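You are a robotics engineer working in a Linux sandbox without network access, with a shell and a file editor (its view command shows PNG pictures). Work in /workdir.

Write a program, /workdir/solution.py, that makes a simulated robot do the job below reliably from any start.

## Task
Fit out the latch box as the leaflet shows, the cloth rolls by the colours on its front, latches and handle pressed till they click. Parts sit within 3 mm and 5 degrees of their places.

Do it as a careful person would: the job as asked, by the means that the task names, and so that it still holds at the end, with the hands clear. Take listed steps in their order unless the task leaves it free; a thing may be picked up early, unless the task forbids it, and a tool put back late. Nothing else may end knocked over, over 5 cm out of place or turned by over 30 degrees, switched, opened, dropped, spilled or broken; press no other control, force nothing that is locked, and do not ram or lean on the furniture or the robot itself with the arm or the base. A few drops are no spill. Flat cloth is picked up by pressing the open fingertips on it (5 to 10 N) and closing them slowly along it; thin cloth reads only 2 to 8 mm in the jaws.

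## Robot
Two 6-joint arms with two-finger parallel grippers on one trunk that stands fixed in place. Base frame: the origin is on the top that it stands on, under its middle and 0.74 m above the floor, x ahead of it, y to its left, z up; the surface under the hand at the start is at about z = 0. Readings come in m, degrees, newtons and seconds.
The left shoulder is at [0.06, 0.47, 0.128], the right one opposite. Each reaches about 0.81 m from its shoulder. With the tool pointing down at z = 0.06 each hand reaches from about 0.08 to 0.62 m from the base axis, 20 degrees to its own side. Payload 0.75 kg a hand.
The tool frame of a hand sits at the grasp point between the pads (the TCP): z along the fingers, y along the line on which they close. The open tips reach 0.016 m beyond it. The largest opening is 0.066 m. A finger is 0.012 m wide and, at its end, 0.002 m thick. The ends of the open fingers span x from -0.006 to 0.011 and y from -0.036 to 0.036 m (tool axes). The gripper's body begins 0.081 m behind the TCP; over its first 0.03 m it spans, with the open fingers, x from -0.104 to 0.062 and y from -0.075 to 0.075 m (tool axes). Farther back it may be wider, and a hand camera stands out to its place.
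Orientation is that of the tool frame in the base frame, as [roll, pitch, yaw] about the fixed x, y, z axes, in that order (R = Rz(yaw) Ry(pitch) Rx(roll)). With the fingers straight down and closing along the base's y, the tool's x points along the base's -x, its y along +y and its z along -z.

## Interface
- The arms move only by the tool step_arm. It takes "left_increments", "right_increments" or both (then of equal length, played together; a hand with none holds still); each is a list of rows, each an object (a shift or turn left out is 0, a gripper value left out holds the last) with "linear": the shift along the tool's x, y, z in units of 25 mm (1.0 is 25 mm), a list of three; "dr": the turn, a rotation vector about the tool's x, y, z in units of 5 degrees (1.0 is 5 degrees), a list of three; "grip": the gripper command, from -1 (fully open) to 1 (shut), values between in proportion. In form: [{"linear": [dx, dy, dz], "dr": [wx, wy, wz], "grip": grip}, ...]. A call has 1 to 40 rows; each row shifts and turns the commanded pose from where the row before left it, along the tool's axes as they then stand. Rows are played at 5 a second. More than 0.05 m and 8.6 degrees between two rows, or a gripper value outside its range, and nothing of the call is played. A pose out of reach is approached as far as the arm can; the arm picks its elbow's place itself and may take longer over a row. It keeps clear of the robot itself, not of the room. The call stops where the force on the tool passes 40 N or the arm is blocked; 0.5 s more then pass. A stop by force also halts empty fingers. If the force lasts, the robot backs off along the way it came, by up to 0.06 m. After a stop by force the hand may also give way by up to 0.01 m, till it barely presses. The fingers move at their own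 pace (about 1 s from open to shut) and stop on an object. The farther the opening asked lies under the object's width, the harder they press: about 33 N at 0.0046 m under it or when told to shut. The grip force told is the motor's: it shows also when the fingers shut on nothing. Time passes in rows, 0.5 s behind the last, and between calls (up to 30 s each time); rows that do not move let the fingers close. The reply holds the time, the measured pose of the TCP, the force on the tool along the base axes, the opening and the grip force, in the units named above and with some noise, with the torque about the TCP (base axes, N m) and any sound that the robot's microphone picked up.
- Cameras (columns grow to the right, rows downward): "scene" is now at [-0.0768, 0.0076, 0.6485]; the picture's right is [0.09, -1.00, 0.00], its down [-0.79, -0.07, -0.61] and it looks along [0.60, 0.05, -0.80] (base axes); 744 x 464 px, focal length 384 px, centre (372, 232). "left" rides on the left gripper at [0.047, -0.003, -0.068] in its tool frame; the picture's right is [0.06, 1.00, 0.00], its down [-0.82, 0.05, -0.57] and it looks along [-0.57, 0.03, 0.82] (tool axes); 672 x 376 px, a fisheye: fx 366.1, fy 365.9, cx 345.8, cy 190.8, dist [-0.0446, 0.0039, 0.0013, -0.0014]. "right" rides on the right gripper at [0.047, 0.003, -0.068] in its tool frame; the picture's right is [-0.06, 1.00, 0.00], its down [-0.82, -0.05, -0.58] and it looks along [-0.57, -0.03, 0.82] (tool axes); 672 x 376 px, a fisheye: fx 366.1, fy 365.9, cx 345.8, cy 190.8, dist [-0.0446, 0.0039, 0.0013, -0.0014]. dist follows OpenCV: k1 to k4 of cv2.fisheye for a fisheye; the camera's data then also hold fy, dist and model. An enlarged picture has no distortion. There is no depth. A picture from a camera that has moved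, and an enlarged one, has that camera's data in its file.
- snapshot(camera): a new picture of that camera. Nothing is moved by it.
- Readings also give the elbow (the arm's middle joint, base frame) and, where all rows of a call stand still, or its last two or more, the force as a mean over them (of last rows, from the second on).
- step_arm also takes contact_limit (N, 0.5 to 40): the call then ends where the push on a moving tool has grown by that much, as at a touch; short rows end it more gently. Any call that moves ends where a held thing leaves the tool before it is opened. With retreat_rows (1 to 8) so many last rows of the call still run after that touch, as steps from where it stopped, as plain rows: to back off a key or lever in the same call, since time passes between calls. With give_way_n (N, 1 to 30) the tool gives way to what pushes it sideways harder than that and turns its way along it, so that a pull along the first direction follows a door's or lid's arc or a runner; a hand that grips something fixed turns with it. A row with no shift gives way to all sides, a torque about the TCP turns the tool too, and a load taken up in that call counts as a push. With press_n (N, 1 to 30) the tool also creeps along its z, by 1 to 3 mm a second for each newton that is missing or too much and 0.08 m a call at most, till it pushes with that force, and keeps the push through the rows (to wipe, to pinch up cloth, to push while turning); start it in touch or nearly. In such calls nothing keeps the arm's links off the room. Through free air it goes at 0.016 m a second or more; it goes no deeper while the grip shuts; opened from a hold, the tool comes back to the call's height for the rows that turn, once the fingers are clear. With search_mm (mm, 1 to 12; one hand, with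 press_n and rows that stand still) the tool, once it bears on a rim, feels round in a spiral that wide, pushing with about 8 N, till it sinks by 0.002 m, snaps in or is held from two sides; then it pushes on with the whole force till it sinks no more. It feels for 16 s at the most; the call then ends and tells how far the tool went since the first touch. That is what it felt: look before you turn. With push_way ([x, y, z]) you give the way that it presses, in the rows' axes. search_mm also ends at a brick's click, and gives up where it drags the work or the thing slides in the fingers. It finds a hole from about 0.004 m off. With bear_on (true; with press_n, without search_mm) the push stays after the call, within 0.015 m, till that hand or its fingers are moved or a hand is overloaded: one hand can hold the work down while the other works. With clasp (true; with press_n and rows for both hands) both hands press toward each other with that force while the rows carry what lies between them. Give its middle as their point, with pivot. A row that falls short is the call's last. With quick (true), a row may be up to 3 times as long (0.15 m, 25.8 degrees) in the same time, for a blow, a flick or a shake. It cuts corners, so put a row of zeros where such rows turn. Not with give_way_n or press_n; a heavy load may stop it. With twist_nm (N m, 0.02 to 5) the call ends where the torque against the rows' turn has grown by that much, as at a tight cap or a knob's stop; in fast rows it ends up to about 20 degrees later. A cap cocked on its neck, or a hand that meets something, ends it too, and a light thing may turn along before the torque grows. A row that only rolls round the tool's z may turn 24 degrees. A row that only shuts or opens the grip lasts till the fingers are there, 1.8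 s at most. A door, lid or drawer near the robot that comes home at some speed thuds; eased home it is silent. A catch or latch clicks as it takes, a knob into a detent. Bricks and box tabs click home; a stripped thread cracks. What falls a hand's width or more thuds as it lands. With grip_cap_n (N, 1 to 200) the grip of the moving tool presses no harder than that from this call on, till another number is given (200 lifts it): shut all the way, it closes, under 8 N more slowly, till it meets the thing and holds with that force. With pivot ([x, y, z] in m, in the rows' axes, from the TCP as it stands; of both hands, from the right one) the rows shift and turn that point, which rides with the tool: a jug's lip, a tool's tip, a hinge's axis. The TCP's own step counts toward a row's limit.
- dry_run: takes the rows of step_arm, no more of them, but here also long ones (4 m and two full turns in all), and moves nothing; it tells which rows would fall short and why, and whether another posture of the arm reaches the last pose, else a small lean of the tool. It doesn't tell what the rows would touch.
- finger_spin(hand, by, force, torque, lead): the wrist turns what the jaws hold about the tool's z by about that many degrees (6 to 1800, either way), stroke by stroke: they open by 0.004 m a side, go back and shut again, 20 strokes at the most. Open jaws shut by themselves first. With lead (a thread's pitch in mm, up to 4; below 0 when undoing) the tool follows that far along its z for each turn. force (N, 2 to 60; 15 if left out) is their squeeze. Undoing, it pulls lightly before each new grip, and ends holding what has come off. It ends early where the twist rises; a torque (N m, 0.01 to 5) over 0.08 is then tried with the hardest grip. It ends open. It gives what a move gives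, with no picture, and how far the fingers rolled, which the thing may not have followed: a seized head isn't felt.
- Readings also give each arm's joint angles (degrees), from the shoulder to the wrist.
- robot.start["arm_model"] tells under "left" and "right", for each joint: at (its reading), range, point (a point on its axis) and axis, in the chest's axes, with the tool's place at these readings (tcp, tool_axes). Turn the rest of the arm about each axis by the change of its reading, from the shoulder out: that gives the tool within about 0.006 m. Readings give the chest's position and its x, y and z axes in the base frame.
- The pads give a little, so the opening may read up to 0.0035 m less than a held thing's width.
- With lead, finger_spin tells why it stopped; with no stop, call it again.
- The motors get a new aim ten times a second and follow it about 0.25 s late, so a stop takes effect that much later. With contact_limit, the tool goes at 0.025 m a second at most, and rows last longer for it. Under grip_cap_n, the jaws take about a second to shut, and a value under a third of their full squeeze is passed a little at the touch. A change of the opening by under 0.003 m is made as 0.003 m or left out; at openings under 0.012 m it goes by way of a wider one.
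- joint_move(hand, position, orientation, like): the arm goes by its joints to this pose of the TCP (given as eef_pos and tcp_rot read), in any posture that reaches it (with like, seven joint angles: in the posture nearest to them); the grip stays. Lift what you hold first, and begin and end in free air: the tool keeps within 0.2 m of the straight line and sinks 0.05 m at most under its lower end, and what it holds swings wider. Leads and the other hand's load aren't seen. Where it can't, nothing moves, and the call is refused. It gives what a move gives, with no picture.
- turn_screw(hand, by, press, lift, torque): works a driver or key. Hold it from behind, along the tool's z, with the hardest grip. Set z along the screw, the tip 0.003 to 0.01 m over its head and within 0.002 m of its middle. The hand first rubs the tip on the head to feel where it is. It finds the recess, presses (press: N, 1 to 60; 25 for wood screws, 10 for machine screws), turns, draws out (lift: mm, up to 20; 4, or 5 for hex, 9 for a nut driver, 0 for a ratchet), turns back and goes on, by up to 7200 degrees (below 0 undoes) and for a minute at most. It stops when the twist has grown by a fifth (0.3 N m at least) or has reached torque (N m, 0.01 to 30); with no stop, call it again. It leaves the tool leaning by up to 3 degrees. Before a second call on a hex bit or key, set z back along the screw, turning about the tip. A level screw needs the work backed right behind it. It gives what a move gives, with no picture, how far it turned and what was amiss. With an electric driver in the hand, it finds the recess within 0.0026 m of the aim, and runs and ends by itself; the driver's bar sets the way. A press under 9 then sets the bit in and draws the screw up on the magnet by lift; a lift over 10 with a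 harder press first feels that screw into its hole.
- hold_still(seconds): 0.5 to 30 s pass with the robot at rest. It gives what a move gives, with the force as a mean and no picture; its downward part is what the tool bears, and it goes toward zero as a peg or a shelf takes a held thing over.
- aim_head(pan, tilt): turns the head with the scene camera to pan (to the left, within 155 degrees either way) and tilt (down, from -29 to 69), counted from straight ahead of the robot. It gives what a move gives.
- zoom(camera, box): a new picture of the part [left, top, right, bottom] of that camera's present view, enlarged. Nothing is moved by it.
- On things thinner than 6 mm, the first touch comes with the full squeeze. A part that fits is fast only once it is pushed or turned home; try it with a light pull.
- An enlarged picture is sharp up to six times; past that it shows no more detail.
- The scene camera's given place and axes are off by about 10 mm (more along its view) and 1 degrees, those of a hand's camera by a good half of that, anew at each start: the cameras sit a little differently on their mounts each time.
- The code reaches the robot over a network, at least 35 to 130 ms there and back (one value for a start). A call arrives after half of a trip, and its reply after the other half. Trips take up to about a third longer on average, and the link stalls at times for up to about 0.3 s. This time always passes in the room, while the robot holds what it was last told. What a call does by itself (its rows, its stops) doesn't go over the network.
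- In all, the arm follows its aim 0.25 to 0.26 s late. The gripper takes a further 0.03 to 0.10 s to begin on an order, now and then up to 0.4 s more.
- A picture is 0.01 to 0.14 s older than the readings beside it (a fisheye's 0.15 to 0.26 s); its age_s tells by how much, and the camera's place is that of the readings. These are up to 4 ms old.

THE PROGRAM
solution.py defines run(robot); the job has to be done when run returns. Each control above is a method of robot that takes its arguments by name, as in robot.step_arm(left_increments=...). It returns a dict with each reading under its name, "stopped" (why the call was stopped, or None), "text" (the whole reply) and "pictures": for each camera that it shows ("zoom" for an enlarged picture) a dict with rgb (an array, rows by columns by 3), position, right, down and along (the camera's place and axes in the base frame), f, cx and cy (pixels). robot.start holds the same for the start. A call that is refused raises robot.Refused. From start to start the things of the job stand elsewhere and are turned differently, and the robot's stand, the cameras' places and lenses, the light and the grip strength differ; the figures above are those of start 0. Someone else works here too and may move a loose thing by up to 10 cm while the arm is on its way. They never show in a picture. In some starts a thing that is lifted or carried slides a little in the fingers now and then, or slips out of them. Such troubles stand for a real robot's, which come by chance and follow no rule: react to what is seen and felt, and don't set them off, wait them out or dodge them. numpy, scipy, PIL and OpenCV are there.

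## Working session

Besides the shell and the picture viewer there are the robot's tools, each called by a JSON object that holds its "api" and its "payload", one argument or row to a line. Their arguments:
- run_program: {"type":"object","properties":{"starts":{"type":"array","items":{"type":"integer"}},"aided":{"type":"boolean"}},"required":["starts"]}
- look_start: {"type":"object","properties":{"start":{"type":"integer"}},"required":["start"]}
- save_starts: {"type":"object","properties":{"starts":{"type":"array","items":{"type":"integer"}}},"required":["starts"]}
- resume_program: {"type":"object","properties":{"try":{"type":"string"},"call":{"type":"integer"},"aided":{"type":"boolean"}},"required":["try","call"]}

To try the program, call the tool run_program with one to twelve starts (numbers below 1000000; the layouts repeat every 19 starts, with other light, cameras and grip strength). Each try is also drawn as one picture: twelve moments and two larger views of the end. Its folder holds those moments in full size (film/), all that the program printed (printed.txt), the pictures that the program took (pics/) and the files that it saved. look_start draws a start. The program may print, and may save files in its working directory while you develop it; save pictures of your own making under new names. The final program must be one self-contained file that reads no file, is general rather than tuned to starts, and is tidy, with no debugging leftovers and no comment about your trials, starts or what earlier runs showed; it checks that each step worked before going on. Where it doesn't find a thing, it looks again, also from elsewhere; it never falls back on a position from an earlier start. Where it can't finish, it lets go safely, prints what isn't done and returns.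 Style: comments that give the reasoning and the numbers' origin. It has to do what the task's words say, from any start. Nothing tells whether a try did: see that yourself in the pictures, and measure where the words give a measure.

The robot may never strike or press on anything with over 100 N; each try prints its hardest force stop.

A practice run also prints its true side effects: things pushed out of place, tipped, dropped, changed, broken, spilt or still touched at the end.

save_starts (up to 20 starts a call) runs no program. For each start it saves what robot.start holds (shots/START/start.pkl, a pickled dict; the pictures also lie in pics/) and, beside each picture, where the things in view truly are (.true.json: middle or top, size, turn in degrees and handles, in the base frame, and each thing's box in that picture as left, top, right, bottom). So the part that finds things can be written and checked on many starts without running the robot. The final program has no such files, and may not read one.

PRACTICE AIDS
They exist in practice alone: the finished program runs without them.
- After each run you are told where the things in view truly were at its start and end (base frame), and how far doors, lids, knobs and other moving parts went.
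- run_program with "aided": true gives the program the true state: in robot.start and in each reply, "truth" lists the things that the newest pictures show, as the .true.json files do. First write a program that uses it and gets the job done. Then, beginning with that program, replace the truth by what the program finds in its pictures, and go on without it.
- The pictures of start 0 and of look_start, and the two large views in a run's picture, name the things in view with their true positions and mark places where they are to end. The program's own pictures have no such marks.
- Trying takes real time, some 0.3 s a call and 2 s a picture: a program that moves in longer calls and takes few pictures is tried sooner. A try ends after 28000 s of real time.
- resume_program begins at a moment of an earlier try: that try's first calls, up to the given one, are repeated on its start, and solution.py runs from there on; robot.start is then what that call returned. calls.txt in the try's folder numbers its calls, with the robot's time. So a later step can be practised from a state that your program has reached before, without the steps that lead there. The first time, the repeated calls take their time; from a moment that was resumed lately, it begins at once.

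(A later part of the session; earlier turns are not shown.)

{"api": "run_program", "payload": {
  "starts": [0],
  "aided": true
}}

```text
start 0: the program ran to its end; ended at 5 s after 15 calls; force stops 0; side effects: none; picture: runs/003_start0/film.png
truly, at the start (base frame, m): long divider middle [0.456, -0.311, 0.041], turned -90.0 degrees; short divider middle [0.241, -0.211, 0.041], turned -90.0 degrees; short divider middle [0.241, -0.256, 0.041], turned -90.0 degrees; short divider middle [0.241, -0.301, 0.041], turned -90.0 degrees; short divider middle [0.241, -0.346, 0.041], turned -90.0 degrees; blue cloth roll middle [0.29, 0.219, 0.054], turned -90.0 degrees; blue cloth roll middle [0.213, 0.389, 0.054], turned -90.0 degrees; pink cloth roll middle [0.444, 0.389, 0.054], turned -90.0 degrees; pink cloth roll middle [0.367, 0.389, 0.054], turned -90.0 degrees; green cloth roll middle [0.213, 0.219, 0.054], turned -90.0 degrees; green cloth roll middle [0.444, 0.304, 0.054], turned -90.0 degrees; yellow cloth roll middle [0.355, 0.31, 0.054], turned 11.0 degrees; yellow cloth roll middle [0.29, 0.389, 0.054], turned -90.0 degrees; purple cloth roll middle [0.444, 0.219, 0.054], turned -90.0 degrees; purple cloth roll middle [0.367, 0.219, 0.054], turned -90.0 degrees; clear lid middle [0.416, -0.006, 0.035], turned -90.0 degrees
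truly, at the end (base frame, m): long divider middle [0.456, -0.311, 0.041], turned -90.0 degrees; short divider middle [0.241, -0.211, 0.041], turned -90.0 degrees; short divider middle [0.241, -0.256, 0.041], turned -90.0 degrees; short divider middle [0.241, -0.301, 0.041], turned -90.0 degrees; short divider middle [0.241, -0.346, 0.041], turned -90.0 degrees; blue cloth roll middle [0.29, 0.219, 0.054], turned -90.0 degrees; blue cloth roll middle [0.213, 0.389, 0.054], turned -90.0 degrees; pink cloth roll middle [0.444, 0.389, 0.054], turned -90.0 degrees; pink cloth roll middle [0.367, 0.389, 0.054], turned -90.0 degrees; green cloth roll middle [0.213, 0.219, 0.054], turned -90.0 degrees; green cloth roll middle [0.444, 0.304, 0.054], turned -90.0 degrees; yellow cloth roll middle [0.355, 0.31, 0.054], turned 11.0 degrees; yellow cloth roll middle [0.29, 0.389, 0.054], turned -90.0 degrees; purple cloth roll middle [0.444, 0.219, 0.054], turned -90.0 degrees; purple cloth roll middle [0.367, 0.219, 0.054], turned -90.0 degrees; clear lid middle [0.416, -0.006, 0.035], turned -90.0 degrees
t divider', 'centre': [0.241, -0.211, 0.041], 'size': [0.003, 0.098, 0.062], 'yaw': -90.0, 'tilt': 0, 'foot_top_z': [0.01, 0.072]}, {'name': 'short divider', 'centre': [0.241, -0.256, 0.041], 'size': [0.003, 0.098, 0.062], 'yaw': -90.0, 'tilt': 0, 'foot_top_z': [0.01, 0.072]}, {'name': 'short divider', 'centre': [0.241, -0.301, 0.041], 'size': [0.003, 0.098, 0.062], 'yaw': -90.0, 'tilt': 0, 'foot_top_z': [0.01, 0.072]}, {'name': 'short divider', 'centre': [0.241, -0.346, 0.041], 'size': [0.003, 0.098, 0.062], 'yaw': -90.0, 'tilt': 0, 'foot_top_z': [0.01, 0.072]}, {'name': 'blue cloth roll', 'centre': [0.29, 0.219, 0.054], 'size': [0.043, 0.043, 0.088], 'yaw': -90.0, 'tilt': 0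, 'foot_top_z': [0.01, 0.098]}, {'name': 'blue cloth roll', 'centre': [0.213, 0.389, 0.054], 'size': [0.043, 0.043, 0.088], 'yaw': -90.0, 'tilt': 0, 'foot_top_z': [0.01, 0.098]}, {'name': 'pink cloth roll', 'centre': [0.444, 0.389, 0.054], 'size': [0.043, 0.043, 0.088], 'yaw': -90.0, 'tilt': 0, 'foot_top_z': [0.01, 0.098]}, {'name': 'pink cloth roll', 'centre': [0.367, 0.389, 0.054], 'size': [0.043, 0.043, 0.088], 'yaw': -90.0, 'tilt': 0, 'foot_top_z': [0.01, 0.098]}, {'name': 'green cloth roll', 'centre': [0.213, 0.219, 0.054], 'size': [0.043, 0.043, 0.088], 'yaw': -90.0, 'tilt': 0, 'foot_top_z': [0.01, 0.098]}, {'name': 'green cloth roll', 'centre': [0.444, 0.304, 0.054], 'size': [0.043, 0.043, 0.088], 'yaw': -90.0, 'tilt': 0, 'foot_top_z': [0.01, 0.098]}, {'name': 'yellow cloth roll', 'centre': [0.355, 0.31, 0.054], 'size': [0.043, 0.043, 0.088], 'yaw': 11.0, 'tilt': 0, 'foot_top_z': [0.01, 0.098]}, {'name': 'yellow cloth roll', 'centre': [0.29, 0.389, 0.054], 'size': [0.043, 0.043, 0.088], 'yaw': -90.0, 'tilt': 0, 'foot_top_z': [0.01, 0.098]}, {'name': 'purple cloth roll', 'centre': [0.444, 0.219, 0.054], 'size': [0.043, 0.043, 0.088], 'yaw': -90.0, 'tilt': 0, 'foot_top_z': [0.01, 0.098]}, {'name': 'purple cloth roll', 'centre': [0.367, 0.219, 0.054], 'size': [0.043, 0.043, 0.088], 'yaw': -90.0, 'tilt': 0, 'foot_top_z': [0.01, 0.098]}, {'name': 'clear lid', 'centre': [0.416, -0.006, 0.035], 'size': [0.311, 0.112, 0.049], 'yaw': -90.0, 'tilt': 0, 'foot_top_z': [0.01, 0.059]}]
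taken
2.90 times; it has an f, cx and cy of its own {'position': array([-0.0768,  0.0076,  0.6485]), 'right': array([ 0.0906, -0.9959,  0.    ]), 'down': array([-0.7926, -0.0721, -0.6055]), 'along': array([ 0.603 ,  0.0549, -0.7959]), 'f': 1114.1, 'cx': 812.8, 'cy': 194.3, 'age_s': 0.105, 'rgb': (464, 744, 3)}
```

```bash
cd /workdir; ls -R runs/003_start0 | head -80; cat runs/003_start0/calls.txt; head -c 3000 runs/003_start0/printed.txt
```

```text
runs/003_start0:
calls.txt
film
film.png
pics
printed.txt
solution.py
z_box.pkl
z_box.png
z_boxL.pkl
z_boxL.png
z_boxR.pkl
z_boxR.png
z_div.pkl
z_div.png
z_latch.pkl
z_latch.png
z_leaf.pkl
z_leaf.png
z_leaf1.pkl
z_leaf1.png
z_leaf2.pkl
z_leaf2.png
z_leaf3.pkl
z_leaf3.png
z_leaf4.pkl
z_leaf4.png
z_lid.pkl
z_lid.png
z_long.pkl
z_long.png
z_roll.pkl
z_roll.png
z_scene.pkl
z_scene.png

runs/003_start0/film:
00_0s.png
01_0s.png
02_0s.png
03_3s.png
04_3s.png
05_3s.png
06_3s.png
07_3s.png
08_3s.png
09_5s.png
10_5s.png
11_5s.png

runs/003_start0/pics:
000_left.json
000_left.png
000_right.json
000_right.png
000_scene.json
000_scene.png
002_scene.json
002_scene.png
003_zoom.json
003_zoom.png
004_zoom.json
004_zoom.png
005_zoom.json
005_zoom.png
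006_zoom.json
006_zoom.png
007_zoom.json
007_zoom.png
008_zoom.json
008_zoom.png
009_zoom.json
009_zoom.png
010_zoom.json
010_zoom.png
011_zoom.json
011_zoom.png
012_zoom.json
012_zoom.png
013_zoom.json
1 3.0 s step_arm
2 3.1 s snapshot
3 3.3 s zoom
4 3.5 s zoom
5 3.6 s zoom
6 3.8 s zoom
7 3.9 s zoom
8 4.1 s zoom
9 4.2 s zoom
10 4.4 s zoom
11 4.5 s zoom
12 4.7 s zoom
13 4.8 s zoom
14 5.0 s zoom
15 5.1 s zoom
['Refused', 'start']
clock: 3.0
left_eef_pos: [0.253, 0.4019, 0.3052]
left_tcp_rot: [-180.0, -0.5, 179.9]
left_force: [9.9, -4.1, 6.6]
left_moment: [-0.08, -0.44, 0.04]
left_opening: 0.066
left_grip_force: 0.1
left_joint angles: [19.3, -26.8, 0.0, 100.9, 0.2, 106.4, 19.2]
left_elbow: [-0.018, 0.4969, 0.4231]
right_eef_pos: [0.2612, -0.4727, 0.3051]
right_tcp_rot: [179.9, -0.3, -179.9]
right_force: [8.3, 0.9, 4.6]
right_moment: [-0.03, -0.44, -0.01]
right_opening: 0.066
right_grip_force: 0.1
right_joint angles: [-0.9, -27.5, 0.0, 101.4, 0.1, 106.5, -1.0]
right_elbow: [-0.0258, -0.4689, 0.4218]
left joints allow a turn about the tool's z of: [190.0, -150.0]
right joints allow a turn about the tool's z of: [170.0, -170.0]
chest position: [0.0002, -0.0, 0.1281]
chest axes: [[1.0, 0.0, 0.0], [0.0, 1.0, 0.0], [0.0, 0.0, 1.0]]
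head pan, tilt: [5.2, 52.7]
dict_keys(['stopped', 'text', 'clock', 'left_eef_pos', 'left_tcp_rot', 'left_force', 'left_moment', 'left_opening', 'left_grip_force', 'left_joint angles', 'left_elbow', 'right_eef_pos', 'right_tcp_rot', 'right_force', 'right_moment', 'right_opening', 'right_grip_force', 'right_joint angles', 'right_elbow', "left joints allow a turn about the tool's z of", "right joints allow a turn about the tool's z of", 'chest position', 'chest axes', 'head pan, tilt', 'truth', 'pictures']) dict_keys([])
[{'name': 'long divider', 'centre': [0.456, -0.311, 0.041], 'size': [0.249, 0.003, 0.062], 'yaw': -90.0, 'tilt': 0, 'foot_top_z': [0.01, 0.072]}, {'name': 'short divider', 'centre': [0.241, -0.211, 0.041], 'size': [0.003, 0.098, 0.062], 'yaw': -90.0, 'tilt': 0, 'foot_top_z': [0.01, 0.072]}, {'name': 'short divider', 'centre': [0.241, -0.256, 0.041], 'size': [0.003, 0.098, 0.062], 'yaw': -90.0, 'tilt': 0, 'foot_top_z': [0.01, 0.072]}, {'name': 'short divider', 'centre': [0.241, -0.301, 0.041], 'size': [0.003, 0.098, 0.062], 'yaw': -90.0, 'tilt': 0, 'foot_top_z': [0.01, 0.072]}, {'name': 'short divider', 'centre': [0.241, -0.346, 0.041], 'size': [0.003, 0.098, 0.062], 'yaw': -90.0, 'tilt': 0, 'foot_top_z': [0.01, 0.072]}, {'name': 'blue cloth roll', 'centre': [0.29, 0.219, 0.054], 'size': [0.043, 0.043, 0.088], 'yaw': -90.0, 'tilt': 0, 'foot_top_z': [0.01, 0.098]}, {'name': 'blue cloth roll', 'centre': [0.213, 0.389, 0.054], 'size': [0.043, 0.043, 0.088], 'yaw': -90.0, 'tilt': 0, 'foot_top_z': [0.01, 0.098]}, {'name': 'pink cloth roll', 'centre': [0.444, 0.389, 0.054], 'size': [0.043, 0.043, 0.088], 'yaw': -90.0, 'tilt': 0, 'foot_top_z': [0.01, 0.098]}, {'name': 'pink cloth roll', 'centre': [0.367, 0.389, 0.054], 'size': [0.043, 0.043, 0.088], 'yaw': -90.0, 'tilt':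 0, 'foot_top_z': [0.01, 0.098]}, {'name': 'green cloth roll', 'centre': [0.213, 0.219, 0.054], 'size': [0.043, 0.043, 0.088], 'yaw': -90.0, 'tilt': 0, 'foot_top_z': [0.01, 0.098]}, {'name': 'green cloth roll', 'centre': [0.444, 0.304, 0.054], 'size': [0.043, 0.043, 0.088], 'yaw': -90.0, 'tilt': 0, 'foot_top_z': [0.01, 0.098]}, {'name': 'yellow cloth roll', '
```

View /workdir/runs/003_start0/z_leaf.png

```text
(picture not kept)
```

```bash
cd /workdir; mkdir -p tools; cat > tools/mos.py <<'E'
import sys,cv2,numpy as np
def mos(out,files,cols=2,scale=1.0):
    ims=[cv2.imread(f) if isinstance(f,str) else f for f in files]
    h=max(i.shape[0] for i in ims); w=max(i.shape[1] for i in ims)
    P=[]
    for i in ims:
        c=np.zeros((h,w,3),np.uint8); c[:i.shape[0],:i.shape[1]]=i; P.append(c)
    while len(P)%cols: P.append(np.zeros((h,w,3),np.uint8))
    m=np.vstack([np.hstack(P[i:i+cols]) for i in range(0,len(P),cols)])
    if scale!=1: m=cv2.resize(m,None,fx=scale,fy=scale,interpolation=cv2.INTER_AREA if scale<1 else cv2.INTER_CUBIC)
    cv2.imwrite(out,m)
if __name__=='__main__':
    mos(sys.argv[1],sys.argv[4:],int(sys.argv[2]),float(sys.argv[3]))
E
cd runs/003_start0; python3 ../../tools/mos.py /tmp/m1.png 2 1 z_leaf[1-4].png; python3 ../../tools/mos.py /tmp/m2.png 2 1 z_box.png z_lid.png z_boxL.png z_boxR.png;  python3 ../../tools/mos.py /tmp/m3.png 2 1 z_div.png z_long.png z_latch.png z_roll.png
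```

```text
(no output)
```

View /tmp/m1.png

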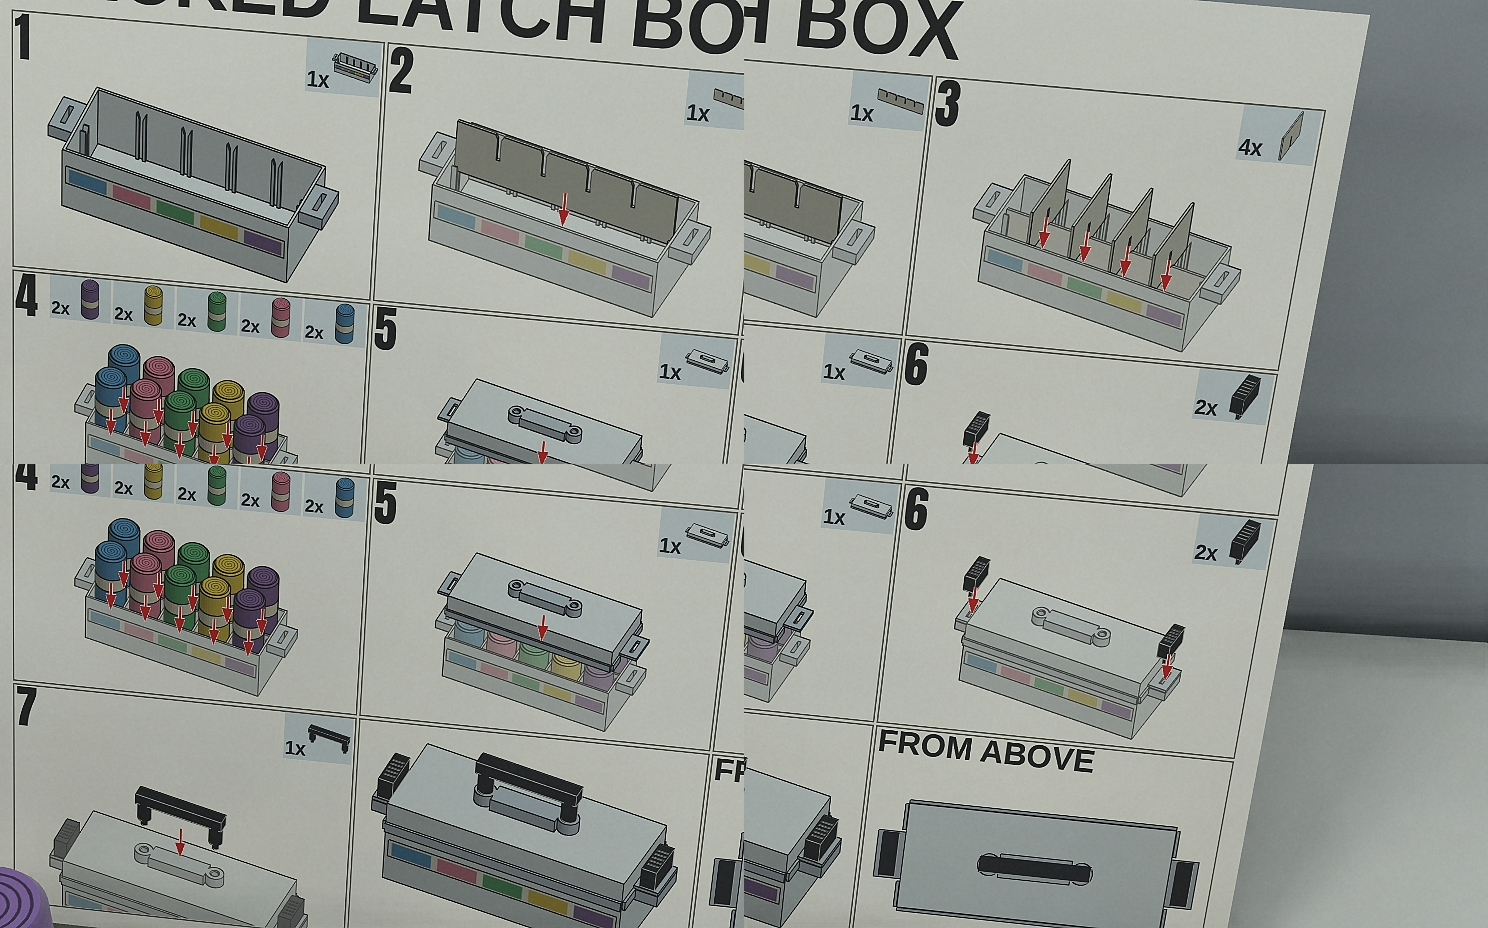

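View /tmp/m2.png

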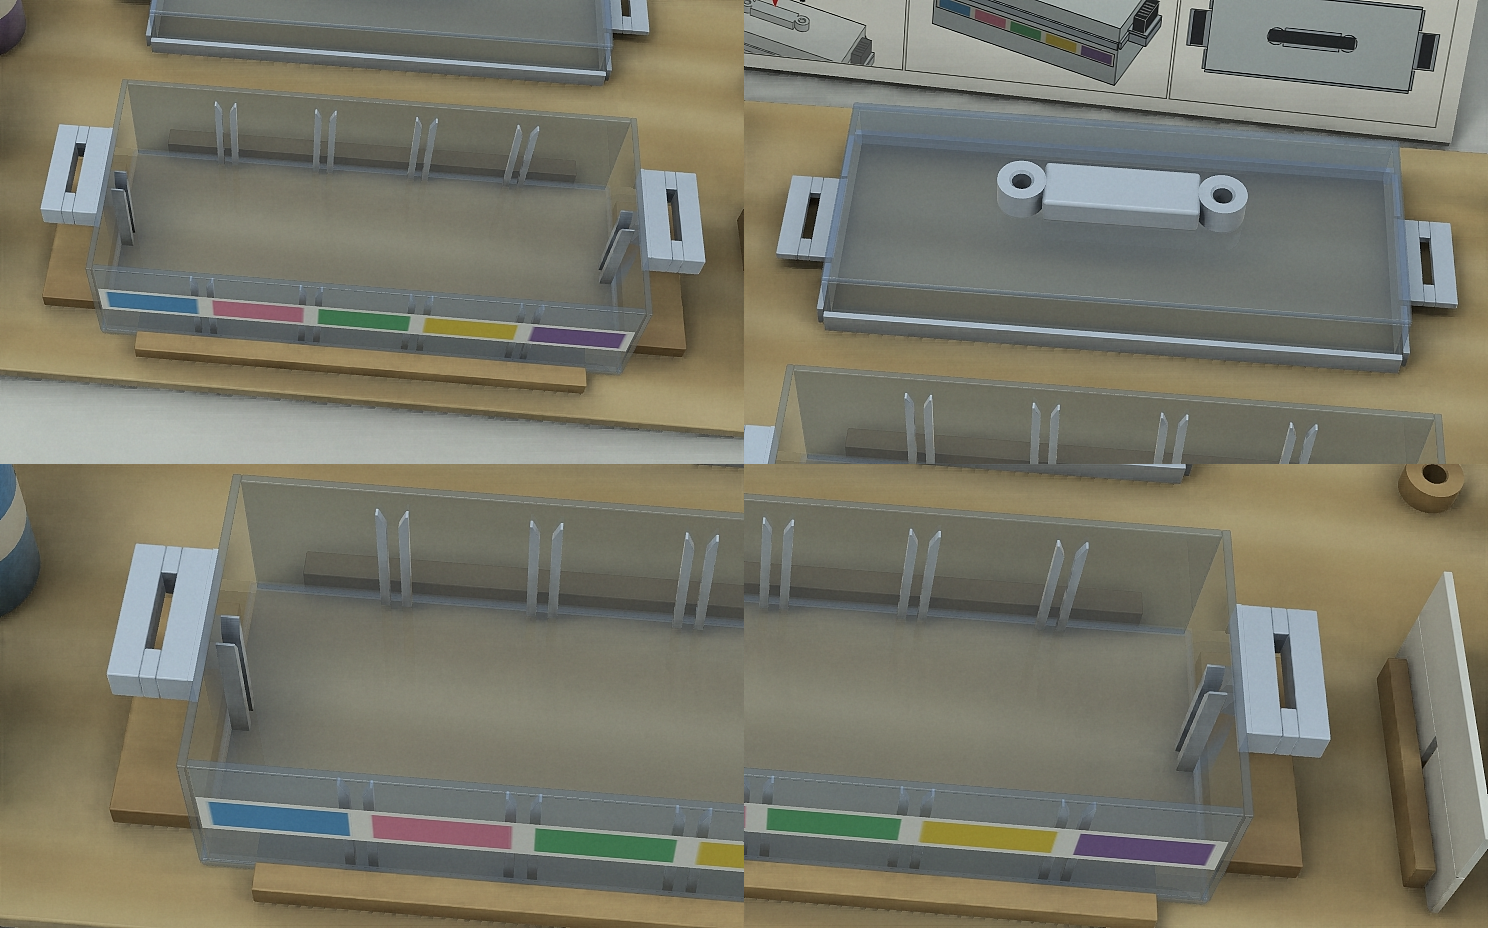

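View /tmp/m3.png

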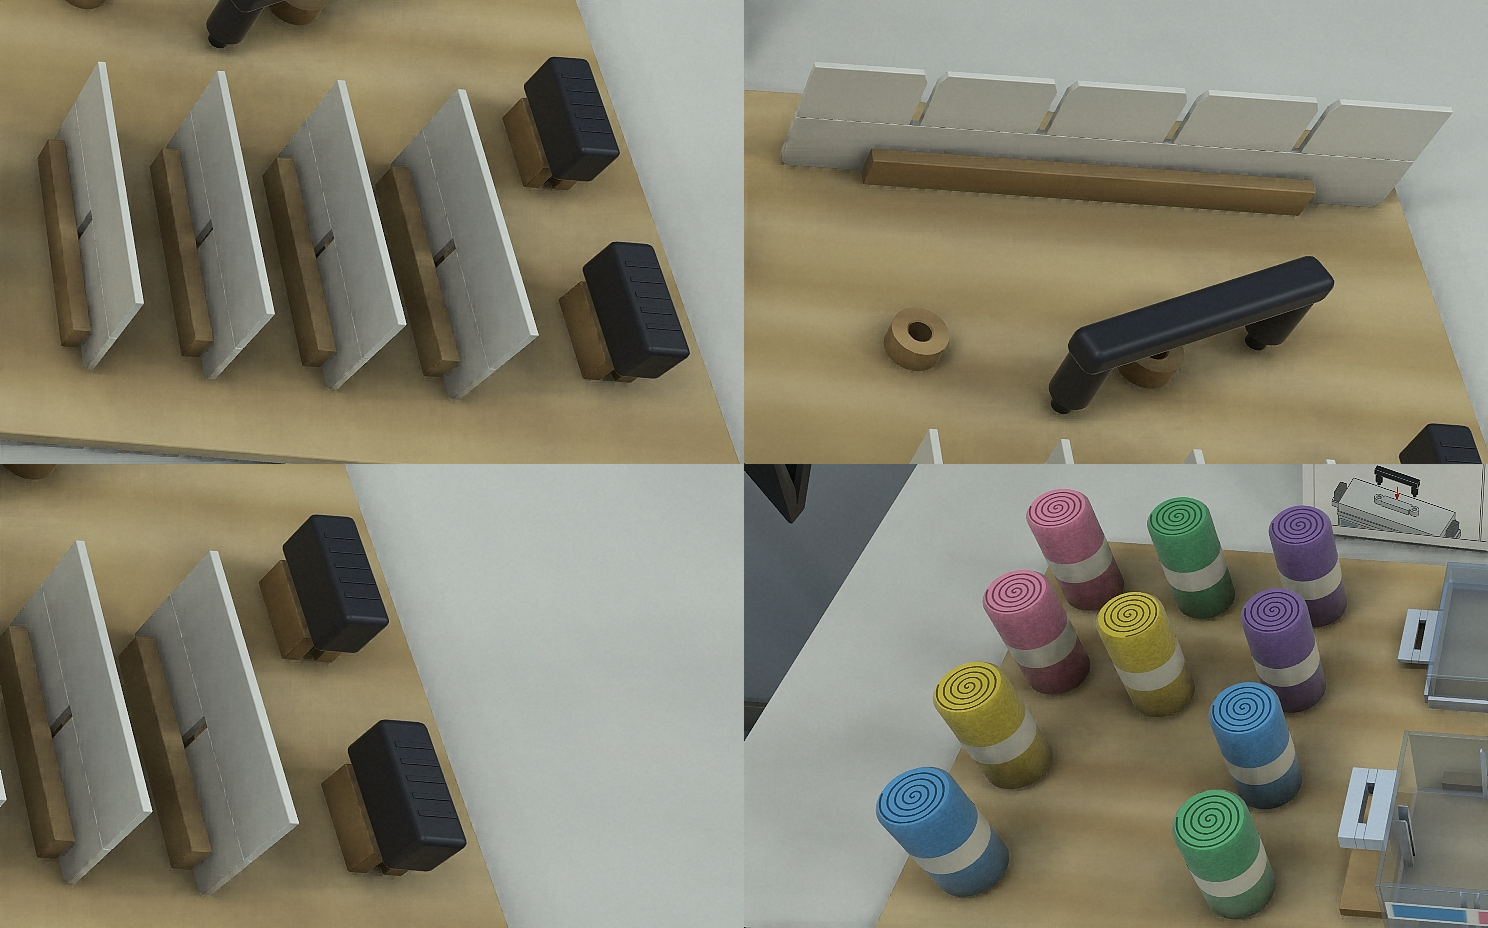

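View /workdir/runs/003_start0/film.png

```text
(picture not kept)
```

```bash
cd /workdir; python3 - <<'E'
import pickle,numpy as np
for s in range(19):
    d=pickle.load(open(f'shots/{s}/start.pkl','rb'))
    p=d['pictures']
    print(s,d['left_eef_pos'],d['right_eef_pos'],d['head pan, tilt'],p['scene']['position'],p['scene']['f'],p['left']['f'],p['left']['cx'],p['right']['f'],p['scene']['rgb'].shape,d['arm_model']['left']['point'][0],d['chest position'])
E
```

```text
0 [0.3394, 0.1027, 0.2431] [0.3481, -0.2323, 0.2437] [5.2, 52.7] [-0.0768  0.0076  0.6485] 384.2 366.1 345.8 366.1 (464, 744, 3) [0.06, 0.47, -0.048] [0.0002, -0.0, 0.1281]
1 [0.339, 0.1032, 0.2424] [0.343, -0.2395, 0.2445] [3.9, 52.8] [-0.0767  0.0056  0.6485] 380.6 366.1 345.8 366.1 (464, 744, 3) [0.06, 0.47, -0.048] [-0.0001, -0.0, 0.1282]
2 [0.349, 0.0648, 0.2417] [0.2869, -0.2077, 0.2927] [0.8, 55.9] [-0.0805  0.0011  0.644 ] 336.1 366.1 345.8 366.1 (464, 744, 3) [0.06, 0.47, -0.048] [-0.0002, 0.0001, 0.128]
3 [0.2812, 0.0709, 0.2741] [0.3148, -0.1622, 0.2438] [9.0, 54.6] [-0.0798  0.0126  0.6458] 304.3 366.1 345.8 366.1 (464, 744, 3) [0.06, 0.47, -0.048] [-0.0002, -0.0001, 0.128]
4 [0.3461, 0.2355, 0.2434] [0.3476, -0.0678, 0.2417] [18.2, 51.5] [-0.0794  0.0266  0.6503] 347.9 366.1 345.8 366.1 (464, 744, 3) [0.06, 0.47, -0.048] [-0.0001, 0.0, 0.1281]
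5 [0.3304, 0.1287, 0.2728] [0.3194, -0.1538, 0.2751] [11.8, 63.4] [-0.0921  0.0142  0.6342] 320.0 366.1 345.8 366.1 (464, 744, 3) [0.06, 0.47, -0.048] [-0.0, -0.0002, 0.1278]
6 [0.2759, 0.0897, 0.29] [0.3147, -0.1625, 0.2436] [5.0, 56.4] [-0.0813  0.0069  0.6433] 367.1 366.1 345.8 366.1 (464, 744, 3) [0.06, 0.47, -0.048] [-0.0002, 0.0, 0.128]
7 [0.2744, 0.0952, 0.2769] [0.3972, -0.4694, 0.278] [4.9, 62.2] [-0.0891  0.0061  0.6357] 354.5 366.1 345.8 366.1 (464, 744, 3) [0.06, 0.47, -0.048] [0.0, 0.0, 0.1281]
8 [0.3376, 0.1084, 0.2431] [0.3171, -0.1581, 0.2826] [0.1, 50.4] [-7.380e-02  2.000e-04  6.519e-01] 347.1 366.1 345.8 366.1 (464, 744, 3) [0.06, 0.47, -0.048] [-0.0001, 0.0, 0.1279]
9 [0.3456, 0.0781, 0.2425] [0.3138, -0.1648, 0.2436] [3.4, 57.9] [-0.0831  0.0045  0.6414] 381.3 366.1 345.8 366.1 (464, 744, 3) [0.06, 0.47, -0.048] [0.0002, -0.0001, 0.1279]
10 [0.2906, 0.0085, 0.2446] [0.383, -0.3926, 0.2444] [-8.6, 46.4] [-0.0705 -0.0135  0.6582] 297.6 366.1 345.8 366.1 (464, 744, 3) [0.06, 0.47, -0.048] [0.0001, 0.0002, 0.128]
11 [0.2881, 0.0384, 0.2797] [0.312, -0.2791, 0.2963] [-6.9, 63.9] [-0.0918 -0.0083  0.6336] 327.6 366.1 345.8 366.1 (464, 744, 3) [0.06, 0.47, -0.048] [-0.0001, 0.0001, 0.128]
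12 [0.281, 0.2166, 0.3206] [0.3424, -0.0923, 0.2429] [17.2, 51.7] [-0.079   0.0251  0.6501] 357.4 366.1 345.8 366.1 (464, 744, 3) [0.06, 0.47, -0.048] [0.0001, 0.0002, 0.1279]
13 [0.3355, 0.1138, 0.2652] [0.3034, -0.1833, 0.2761] [-4.2, 47.2] [-0.0705 -0.0067  0.6569] 310.6 366.1 345.8 366.1 (464, 744, 3) [0.06, 0.47, -0.048] [0.0001, -0.0, 0.128]
14 [0.3337, 0.1195, 0.2432] [0.2976, -0.1926, 0.3005] [9.5, 58.4] [-0.0847  0.0125  0.6405] 305.7 366.1 345.8 366.1 (464, 744, 3) [0.06, 0.47, -0.048] [-0.0, 0.0001, 0.128]
15 [0.3462, 0.0755, 0.2419] [0.2968, -0.194, 0.2887] [6.0, 59.0] [-0.0848  0.0078  0.6398] 380.4 366.1 345.8 366.1 (464, 744, 3) [0.06, 0.47, -0.048] [-0.0001, -0.0001, 0.1282]
16 [0.2819, 0.0715, 0.278] [0.3149, -0.163, 0.2437] [4.1, 54.3] [-0.0786  0.0059  0.6462] 313.6 366.1 345.8 366.1 (464, 744, 3) [0.06, 0.47, -0.048] [-0.0, -0.0001, 0.1279]
17 [0.2737, 0.0974, 0.2922] [0.3086, -0.1743, 0.2436] [-7.5, 57.8] [-0.0835 -0.01    0.6414] 304.7 366.1 345.8 366.1 (464, 744, 3) [0.06, 0.47, -0.048] [-0.0001, -0.0, 0.128]
18 [0.2897, 0.0226, 0.2421] [0.287, -0.3049, 0.3399] [1.9, 47.0] [-0.0701  0.003   0.6572] 308.3 366.1 345.8 366.1 (464, 744, 3) [0.06, 0.47, -0.048] [-0.0001, 0.0, 0.128]
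```

```bash
cd /workdir; mkdir -p dev; cat > dev/base.py <<'E'
import numpy as np, cv2, pickle, time, os
from scipy.spatial.transform import Rotation as Rot
np.set_printoptions(precision=4,suppress=True,linewidth=200)
def T(R=np.eye(3),p=(0,0,0)):
    M=np.eye(4); M[:3,:3]=R; M[:3,3]=p; return M
def rv(v): return Rot.from_rotvec(v).as_matrix()
def logR(R): return Rot.from_matrix(R).as_rotvec()
def pose(r,h): return T(Rot.from_euler('xyz',r[h+'_tcp_rot'],degrees=True).as_matrix(),r[h+'_eef_pos'])
DOWN=np.diag([-1.,1,-1])
def down(yaw=0,lean=0,side=0):
    return rv([0,0,np.radians(yaw)])@DOWN@rv([0,np.radians(lean),0])@rv([np.radians(side),0,0])
def rows(A,B,step=0.03,ang=6,n=None):
    w=logR(A[:3,:3].T@B[:3,:3]); d=B[:3,3]-A[:3,3]
    n=n or max(1,int(np.ceil(max(np.linalg.norm(d)/step,np.degrees(np.linalg.norm(w))/ang))))
    out=[]
    for i in range(n):
        R=A[:3,:3]@rv(w*i/n)
        out.append({'linear':list(R.T@d/n/0.025),'dr':list(np.degrees(w)/n/5)})
    return out
class Dev:
    def __init__(s,robot):
        s.rb=robot; s.r=robot.start; s.cmd={h:pose(s.r,h) for h in('left','right')}; s.n=0
    def go(s,h,p,R=None,**k):
        B=T(s.cmd[h][:3,:3] if R is None else R,p)
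        rr=rows(s.cmd[h],B,**k)
        for i in range(0,len(rr),40):
            s.r=s.rb.step_arm(**{h+'_increments':rr[i:i+40]})
            if s.r['stopped']: print('stopped',s.r['stopped'])
        s.cmd[h]=B
        return s.r
    def err(s,h):
        P=pose(s.r,h); C=s.cmd[h]
        return (P[:3,3]-C[:3,3])*1000, np.degrees(logR(P[:3,:3]@C[:3,:3].T))
    def shot(s,cam,name,box=None):
        r=s.rb.snapshot(camera=cam) if box is None else s.rb.zoom(camera=cam,box=box)
        p=dict(r['pictures'][cam if box is None else 'zoom']); p['cam']=cam; p['box']=box
        p['read']={k:v for k,v in s.r.items() if k not in('pictures','text')}
        cv2.imwrite(name+'.png',p['rgb'][...,::-1]); pickle.dump(p,open(name+'.pkl','wb'))
        return p
E
cat > solution.py <<'E'
import sys,os
print(os.getcwd(), os.path.exists('/workdir/dev/base.py'))
sys.path.insert(0,'/workdir/dev')
from base import *
def run(robot):
    t0=time.time()
    D=Dev(robot); h='right'
    D.go('left',[0.25,0.40,0.30],down())
    D.go(h,[0.25,-0.1,0.2],down()); print('go',*D.err(h), time.time()-t0)
    for i in range(3):
        D.go(h,D.cmd[h][:3,3]); print('zero',*D.err(h))
    for ax in range(3):
      for sg in(1,-1):
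        for i in range(6):
            p=D.cmd[h][:3,3].copy(); p[ax]+=sg*0.001
            D.go(h,p); print(ax,sg,*D.err(h),D.r[h+'_force'],D.r[h+'_joint angles'])
    print(time.time()-t0)
    print(D.r['text'])
    r=robot.snapshot(camera='right'); print(r.keys()); print(time.time()-t0)
    p=D.shot('right','a'); print(time.time()-t0)
    p=D.shot('right','b',[0,0,672,376]); print({k:v for k,v in p.items() if k not in('rgb','read')},p['rgb'].shape,time.time()-t0)
    p=D.shot('right','c',[200,20,480,176]); print({k:v for k,v in p.items() if k not in('rgb','read')},p['rgb'].shape,time.time()-t0)
    p=D.shot('right','d',[450,20,550,176]); print({k:v for k,v in p.items() if k not in('rgb','read')},p['rgb'].shape,time.time()-t0)
    r=robot.dry_run(right_increments=[{'linear':[0,14,0]}]); print(r)
E
```

```text
(no output)
```

{"api": "run_program", "payload": {
  "starts": [0]
}}

```text
start 0: the program ran to its end; ended at 38 s after 47 calls; force stops 0; side effects: none; picture: runs/004_start0/film.png
truly, at the start (base frame, m): long divider middle [0.456, -0.311, 0.041], turned -90.0 degrees; short divider middle [0.241, -0.211, 0.041], turned -90.0 degrees; short divider middle [0.241, -0.256, 0.041], turned -90.0 degrees; short divider middle [0.241, -0.301, 0.041], turned -90.0 degrees; short divider middle [0.241, -0.346, 0.041], turned -90.0 degrees; blue cloth roll middle [0.29, 0.219, 0.054], turned -90.0 degrees; blue cloth roll middle [0.213, 0.389, 0.054], turned -90.0 degrees; pink cloth roll middle [0.444, 0.389, 0.054], turned -90.0 degrees; pink cloth roll middle [0.367, 0.389, 0.054], turned -90.0 degrees; green cloth roll middle [0.213, 0.219, 0.054], turned -90.0 degrees; green cloth roll middle [0.444, 0.304, 0.054], turned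 -90.0 degrees; yellow cloth roll middle [0.355, 0.31, 0.054], turned 11.0 degrees; yellow cloth roll middle [0.29, 0.389, 0.054], turned -90.0 degrees; purple cloth roll middle [0.444, 0.219, 0.054], turned -90.0 degrees; purple cloth roll middle [0.367, 0.219, 0.054], turned -90.0 degrees; clear lid middle [0.416, -0.006, 0.035], turned -90.0 degrees
truly, at the end (base frame, m): long divider middle [0.456, -0.311, 0.041], turned -90.0 degrees; short divider middle [0.241, -0.211, 0.041], turned -90.0 degrees; short divider middle [0.241, -0.256, 0.041], turned -90.0 degrees; short divider middle [0.241, -0.301, 0.041], turned -90.0 degrees; short divider middle [0.241, -0.346, 0.041], turned -90.0 degrees; blue cloth roll middle [0.29, 0.219, 0.054], turned -90.0 degrees; blue cloth roll middle [0.213, 0.389, 0.054], turned -90.0 degrees; pink cloth roll middle [0.444, 0.389, 0.054], turned -90.0 degrees; pink cloth roll middle [0.367, 0.389, 0.054], turned -90.0 degrees; green cloth roll middle [0.213, 0.219, 0.054], turned -90.0 degrees; green cloth roll middle [0.444, 0.304, 0.054], turned -90.0 degrees; yellow cloth roll middle [0.355, 0.31, 0.054], turned 11.0 degrees; yellow cloth roll middle [0.29, 0.389, 0.054], turned -90.0 degrees; purple cloth roll middle [0.444, 0.219, 0.054], turned -90.0 degrees; purple cloth roll middle [0.367, 0.219, 0.054], turned -90.0 degrees; clear lid middle [0.416, -0.006, 0.035], turned -90.0 degrees
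4, 88.9, 63.0]
2 -1 [-0.6  1.  -3. ] [-1.     -0.0009  0.1   ] [3.0, 6.6, 2.5] [63.2, 11.8, 0.0, 80.3, -0.4, 88.8, 63.0]
2 -1 [-0.3  1.3 -2. ] [-0.7999 -0.1007  0.0993] [3.4, 8.3, 4.6] [63.2, 11.8, 0.0, 80.3, -0.4, 88.6, 63.0]
2 -1 [-0.1  1.7 -1.3] [-0.6998 -0.2006  0.0988] [5.2, 12.7, 7.0] [63.2, 11.8, 0.0, 80.4, -0.4, 88.4, 63.0]
26.77418851852417
clock: 36.9
left_eef_pos: [0.2493, 0.4011, 0.2984]
left_tcp_rot: [-179.5, -0.1, -179.8]
left_force: [2.7, -0.3, 0.7]
left_moment: [0.01, -0.09, 0.06]
left_opening: 0.066
left_grip_force: 0.0
left_joint angles: [19.4, -28.1, 0.0, 103.1, 0.6, 104.9, 19.7]
left_elbow: [-0.0241, 0.5001, 0.421]
right_eef_pos: [0.2499, -0.0983, 0.1987]
right_tcp_rot: [-179.3, 0.2, -179.9]
right_force: [5.2, 12.7, 7.0]
right_moment: [-0.38, 0.24, -0.05]
right_opening: 0.066
right_grip_force: 0.0
right_joint angles: [63.2, 11.8, 0.0, 80.4, -0.4, 88.4, 63.0]
right_elbow: [0.1139, -0.3631, 0.41]
right joints allow a turn about the tool's z of: [110.0, -230.0]
chest position: [0.0002, -0.0, 0.1281]
chest axes: [[1.0, 0.0, 0.0], [0.0, 1.0, 0.0], [0.0, 0.0, 1.0]]
head pan, tilt: [5.2, 52.7]
dict_keys(['stopped', 'text', 'taken', 'pictures'])
28.148550033569336
29.372899293899536
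{'position': array([ 0.2027, -0.0952,  0.2663]), 'right': array([ 0.0564,  0.9984, -0.012 ]), 'down': array([ 0.8158, -0.0392,  0.577 ]), 'along': array([ 0.5756, -0.0424, -0.8167]), 'f': 156.7, 'cx': 335.8, 'cy': 335.8, 'age_s': 0.251, 'cam': 'right', 'box': [0, 0, 672, 376]} (672, 672, 3) 30.93147563934326
{'position': array([ 0.2027, -0.0952,  0.2663]), 'right': array([ 0.0564,  0.9984, -0.0121]), 'down': array([ 0.8158, -0.0392,  0.5769]), 'along': array([ 0.5756, -0.0425, -0.8167]), 'f': 752.8, 'cx': 351.7, 'cy': 557.3, 'age_s': 0.221, 'cam': 'right', 'box': [200, 20, 480, 176]} (672, 672, 3) 32.40836191177368
{'position': array([ 0.2026, -0.0953,  0.2663]), 'right': array([ 0.0564,  0.9984, -0.0122]), 'down': array([ 0.8158, -0.0391,  0.5769]), 'along': array([ 0.5755, -0.0425, -0.8167]), 'f': 1221.8, 'cx': -275.5, 'cy': 722.6, 'age_s': 0.238, 'cam': 'right', 'box': [450, 20, 550, 176]} (672, 672, 3) 33.80515933036804
{'stopped': None, 'text': 'right hand would fall short: row 1 (row 1: the arm is stretched; short by 0.214 m and 0.0 degrees; no clear posture reaches the last pose from here)', 'right hand would fall short': 'row 1 (row 1: the arm is stretched; short by 0.214 m and 0.0 degrees; no clear posture reaches the last pose from here)', 'pictures': {}}
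```

```bash
cd /workdir; head -45 runs/004_start0/printed.txt | cut -c1-150; cd runs/004_start0;  python3 ../../tools/mos.py /tmp/m1.png 2 1 a.png b.png c.png d.png
```

```text
/workdir/runs/004_start0 True
go [-0.2 -5.  -0.2] [-0.7002  0.0988  0.2006] 3.4272055625915527
zero [-0.5 -4.  -0.3] [-0.7002  0.0988  0.2006]
zero [-0.4 -3.8 -0.1] [-0.6002  0.099   0.2005]
zero [-0.4 -3.5  0. ] [-0.6   -0.001  0.2  ]
0 1 [-1.8 -3.2  0.1] [-0.5998 -0.101   0.1995] [-6.2, -12.0, -3.4] [62.9, 10.8, 0.0, 81.4, -0.3, 88.2, 62.7]
0 1 [-2.7 -3.   0.3] [-0.4996 -0.2009  0.1991] [-8.4, -14.6, -5.7] [62.9, 10.8, 0.0, 81.4, -0.3, 88.2, 62.7]
0 1 [-2.9 -2.1  0.3] [-0.4996 -0.2009  0.1991] [-8.1, -15.1, -8.1] [62.8, 11.0, 0.0, 81.2, -0.3, 88.2, 62.7]
0 1 [-2.9 -2.   0.5] [-0.3998 -0.2003  0.0993] [-9.0, -16.9, -7.0] [62.7, 11.0, 0.0, 81.0, -0.3, 88.2, 62.6]
0 1 [-2.6 -1.9  0.6] [-0.3998 -0.2003  0.0993] [-9.9, -16.7, -8.5] [62.6, 11.1, 0.0, 80.9, -0.3, 88.2, 62.5]
0 1 [-2.4 -1.4  0.8] [-0.2997 -0.3003  0.0992] [-8.8, -14.5, -8.8] [62.5, 11.3, 0.0, 80.6, -0.4, 88.2, 62.3]
0 -1 [-1.3 -1.3  0.9] [-0.2997 -0.3003  0.0992] [-8.3, -15.7, -8.0] [62.5, 11.3, 0.0, 80.6, -0.4, 88.2, 62.3]
0 -1 [-0.2 -1.2  1. ] [-0.2997 -0.3003  0.0992] [-1.8, -4.0, -0.1] [62.5, 11.3, 0.0, 80.6, -0.4, 88.2, 62.3]
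0 -1 [ 0.8 -1.1  0.9] [-0.2997 -0.3003  0.0992] [0.0, 0.0, 3.0] [62.5, 11.3, 0.0, 80.6, -0.4, 88.2, 62.3]
0 -1 [ 1.  -0.6  0.5] [-0.2995 -0.3005  0.1992] [-1.5, -5.3, -1.3] [62.6, 11.3, 0.0, 80.6, -0.4, 88.2, 62.4]
0 -1 [ 1.5 -0.3  0.5] [-0.2995 -0.3005  0.1992] [0.4, -0.9, 1.4] [62.7, 11.3, 0.0, 80.6, -0.4, 88.2, 62.5]
0 -1 [1.  0.5 0.5] [-0.2995 -0.3005  0.1992] [1.9, 3.0, 3.8] [62.9, 11.4, 0.0, 80.6, -0.4, 88.2, 62.7]
1 1 [ 0.4 -0.2  0.4] [-0.2995 -0.3005  0.1992] [1.2, 0.1, 1.9] [63.0, 11.4, 0.0, 80.6, -0.4, 88.2, 62.8]
1 1 [ 0.  -0.9  0.5] [-0.2995 -0.3005  0.1992] [-4.5, -9.2, -2.9] [63.1, 11.4, 0.0, 80.6, -0.4, 88.2, 62.8]
1 1 [ 0.  -1.8  0.5] [-0.2995 -0.3005  0.1992] [-3.6, -7.8, -2.6] [63.1, 11.4, 0.0, 80.6, -0.4, 88.2, 62.8]
1 1 [ 0.2 -2.7  0.8] [-0.2995 -0.3005  0.1992] [-6.9, -16.7, -8.9] [63.1, 11.4, 0.0, 80.4, -0.4, 88.2, 62.8]
1 1 [-0.6 -2.7  0.8] [-0.1995 -0.3003  0.1995] [-7.4, -17.2, -9.5] [63.2, 11.5, 0.0, 80.3, -0.4, 88.2, 63.0]
1 1 [-0.2 -1.8  0.6] [-0.1993 -0.4003  0.1993] [-7.5, -16.8, -8.2] [63.3, 11.8, 0.0, 79.9, -0.4, 88.3, 63.0]
1 -1 [-0.4 -0.5  0.7] [-0.1993 -0.4003  0.1993] [-2.0, -6.0, -2.1] [63.3, 11.9, 0.0, 79.8, -0.4, 88.3, 63.1]
1 -1 [-0.4  0.5  0.7] [-0.1993 -0.4003  0.1993] [-1.9, -3.4, -0.4] [63.3, 11.9, 0.0, 79.8, -0.4, 88.3, 63.1]
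1 -1 [-0.4  1.5  0.6] [-0.1993 -0.4003  0.1993] [0.2, 2.6, 2.3] [63.3, 11.9, 0.0, 79.8, -0.4, 88.3, 63.1]
1 -1 [-0.1  2.2  0.5] [-0.1993 -0.4003  0.1993] [3.6, 9.1, 6.2] [63.3, 11.9, 0.0, 79.9, -0.4, 88.3, 63.1]
1 -1 [-0.2  2.4 -1. ] [-0.4996 -0.2009  0.1991] [4.2, 10.9, 7.6] [63.3, 11.9, 0.0, 80.1, -0.4, 88.3, 63.1]
1 -1 [-0.9  2.2 -2.4] [-0.6998 -0.1012  0.1994] [5.4, 13.4, 5.9] [63.3, 11.9, 0.0, 80.4, -0.4, 88.3, 63.1]
2 1 [-0.6  1.9 -3.5] [-0.6999 -0.1006  0.0994] [3.7, 9.3, 4.1] [63.2, 11.9, 0.0, 80.5, -0.4, 88.3, 63.0]
2 1 [-0.5  1.8 -4.5] [-0.6999 -0.1006  0.0994] [0.2, 0.2, -3.5] [63.2, 11.9, 0.0, 80.5, -0.4, 88.3, 63.0]
2 1 [-0.5  1.6 -5.5] [-0.7999 -0.1007  0.0993] [-0.4, 0.3, -3.0] [63.2, 11.8, 0.0, 80.5, -0.4, 88.4, 63.0]
2 1 [-0.8  1.1 -6.3] [-0.9    -0.0008  0.1   ] [-0.2, -2.5, -5.3] [63.2, 11.8, 0.0, 80.4, -0.4, 88.6, 63.0]
2 1 [-1.   0.7 -7. ] [-1.1001  0.099   0.101 ] [-2.9, -5.3, -8.5] [63.2, 11.8, 0.0, 80.4, -0.4, 88.8, 63.0]
2 1 [-1.   0.5 -7.7] [-1.1001  0.099   0.101 ] [-4.4, -6.3, -9.7] [63.2, 11.8, 0.0, 80.4, -0.4, 88.8, 63.0]
2 -1 [-0.9  0.7 -6.3] [-1.1   -0.001  0.1  ] [-1.1, -2.5, -5.0] [63.2, 11.8, 0.0, 80.3, -0.4, 88.9, 63.0]
2 -1 [-0.8  0.8 -5.1] [-1.     -0.0009  0.1   ] [-1.3, 0.2, -3.4] [63.2, 11.8, 0.0, 80.3, -0.4, 88.9, 63.0]
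2 -1 [-0.7  0.8 -4. ] [-1.     -0.0009  0.1   ] [0.3, 1.5, 0.4] [63.2, 11.8, 0.0, 80.3, -0.4, 88.9, 63.0]
2 -1 [-0.6  1.  -3. ] [-1.     -0.0009  0.1   ] [3.0, 6.6, 2.5] [63.2, 11.8, 0.0, 80.3, -0.4, 88.8, 63.0]
2 -1 [-0.3  1.3 -2. ] [-0.7999 -0.1007  0.0993] [3.4, 8.3, 4.6] [63.2, 11.8, 0.0, 80.3, -0.4, 88.6, 63.0]
2 -1 [-0.1  1.7 -1.3] [-0.6998 -0.2006  0.0988] [5.2, 12.7, 7.0] [63.2, 11.8, 0.0, 80.4, -0.4, 88.4, 63.0]
26.77418851852417
clock: 36.9
left_eef_pos: [0.2493, 0.4011, 0.2984]
left_tcp_rot: [-179.5, -0.1, -179.8]
```

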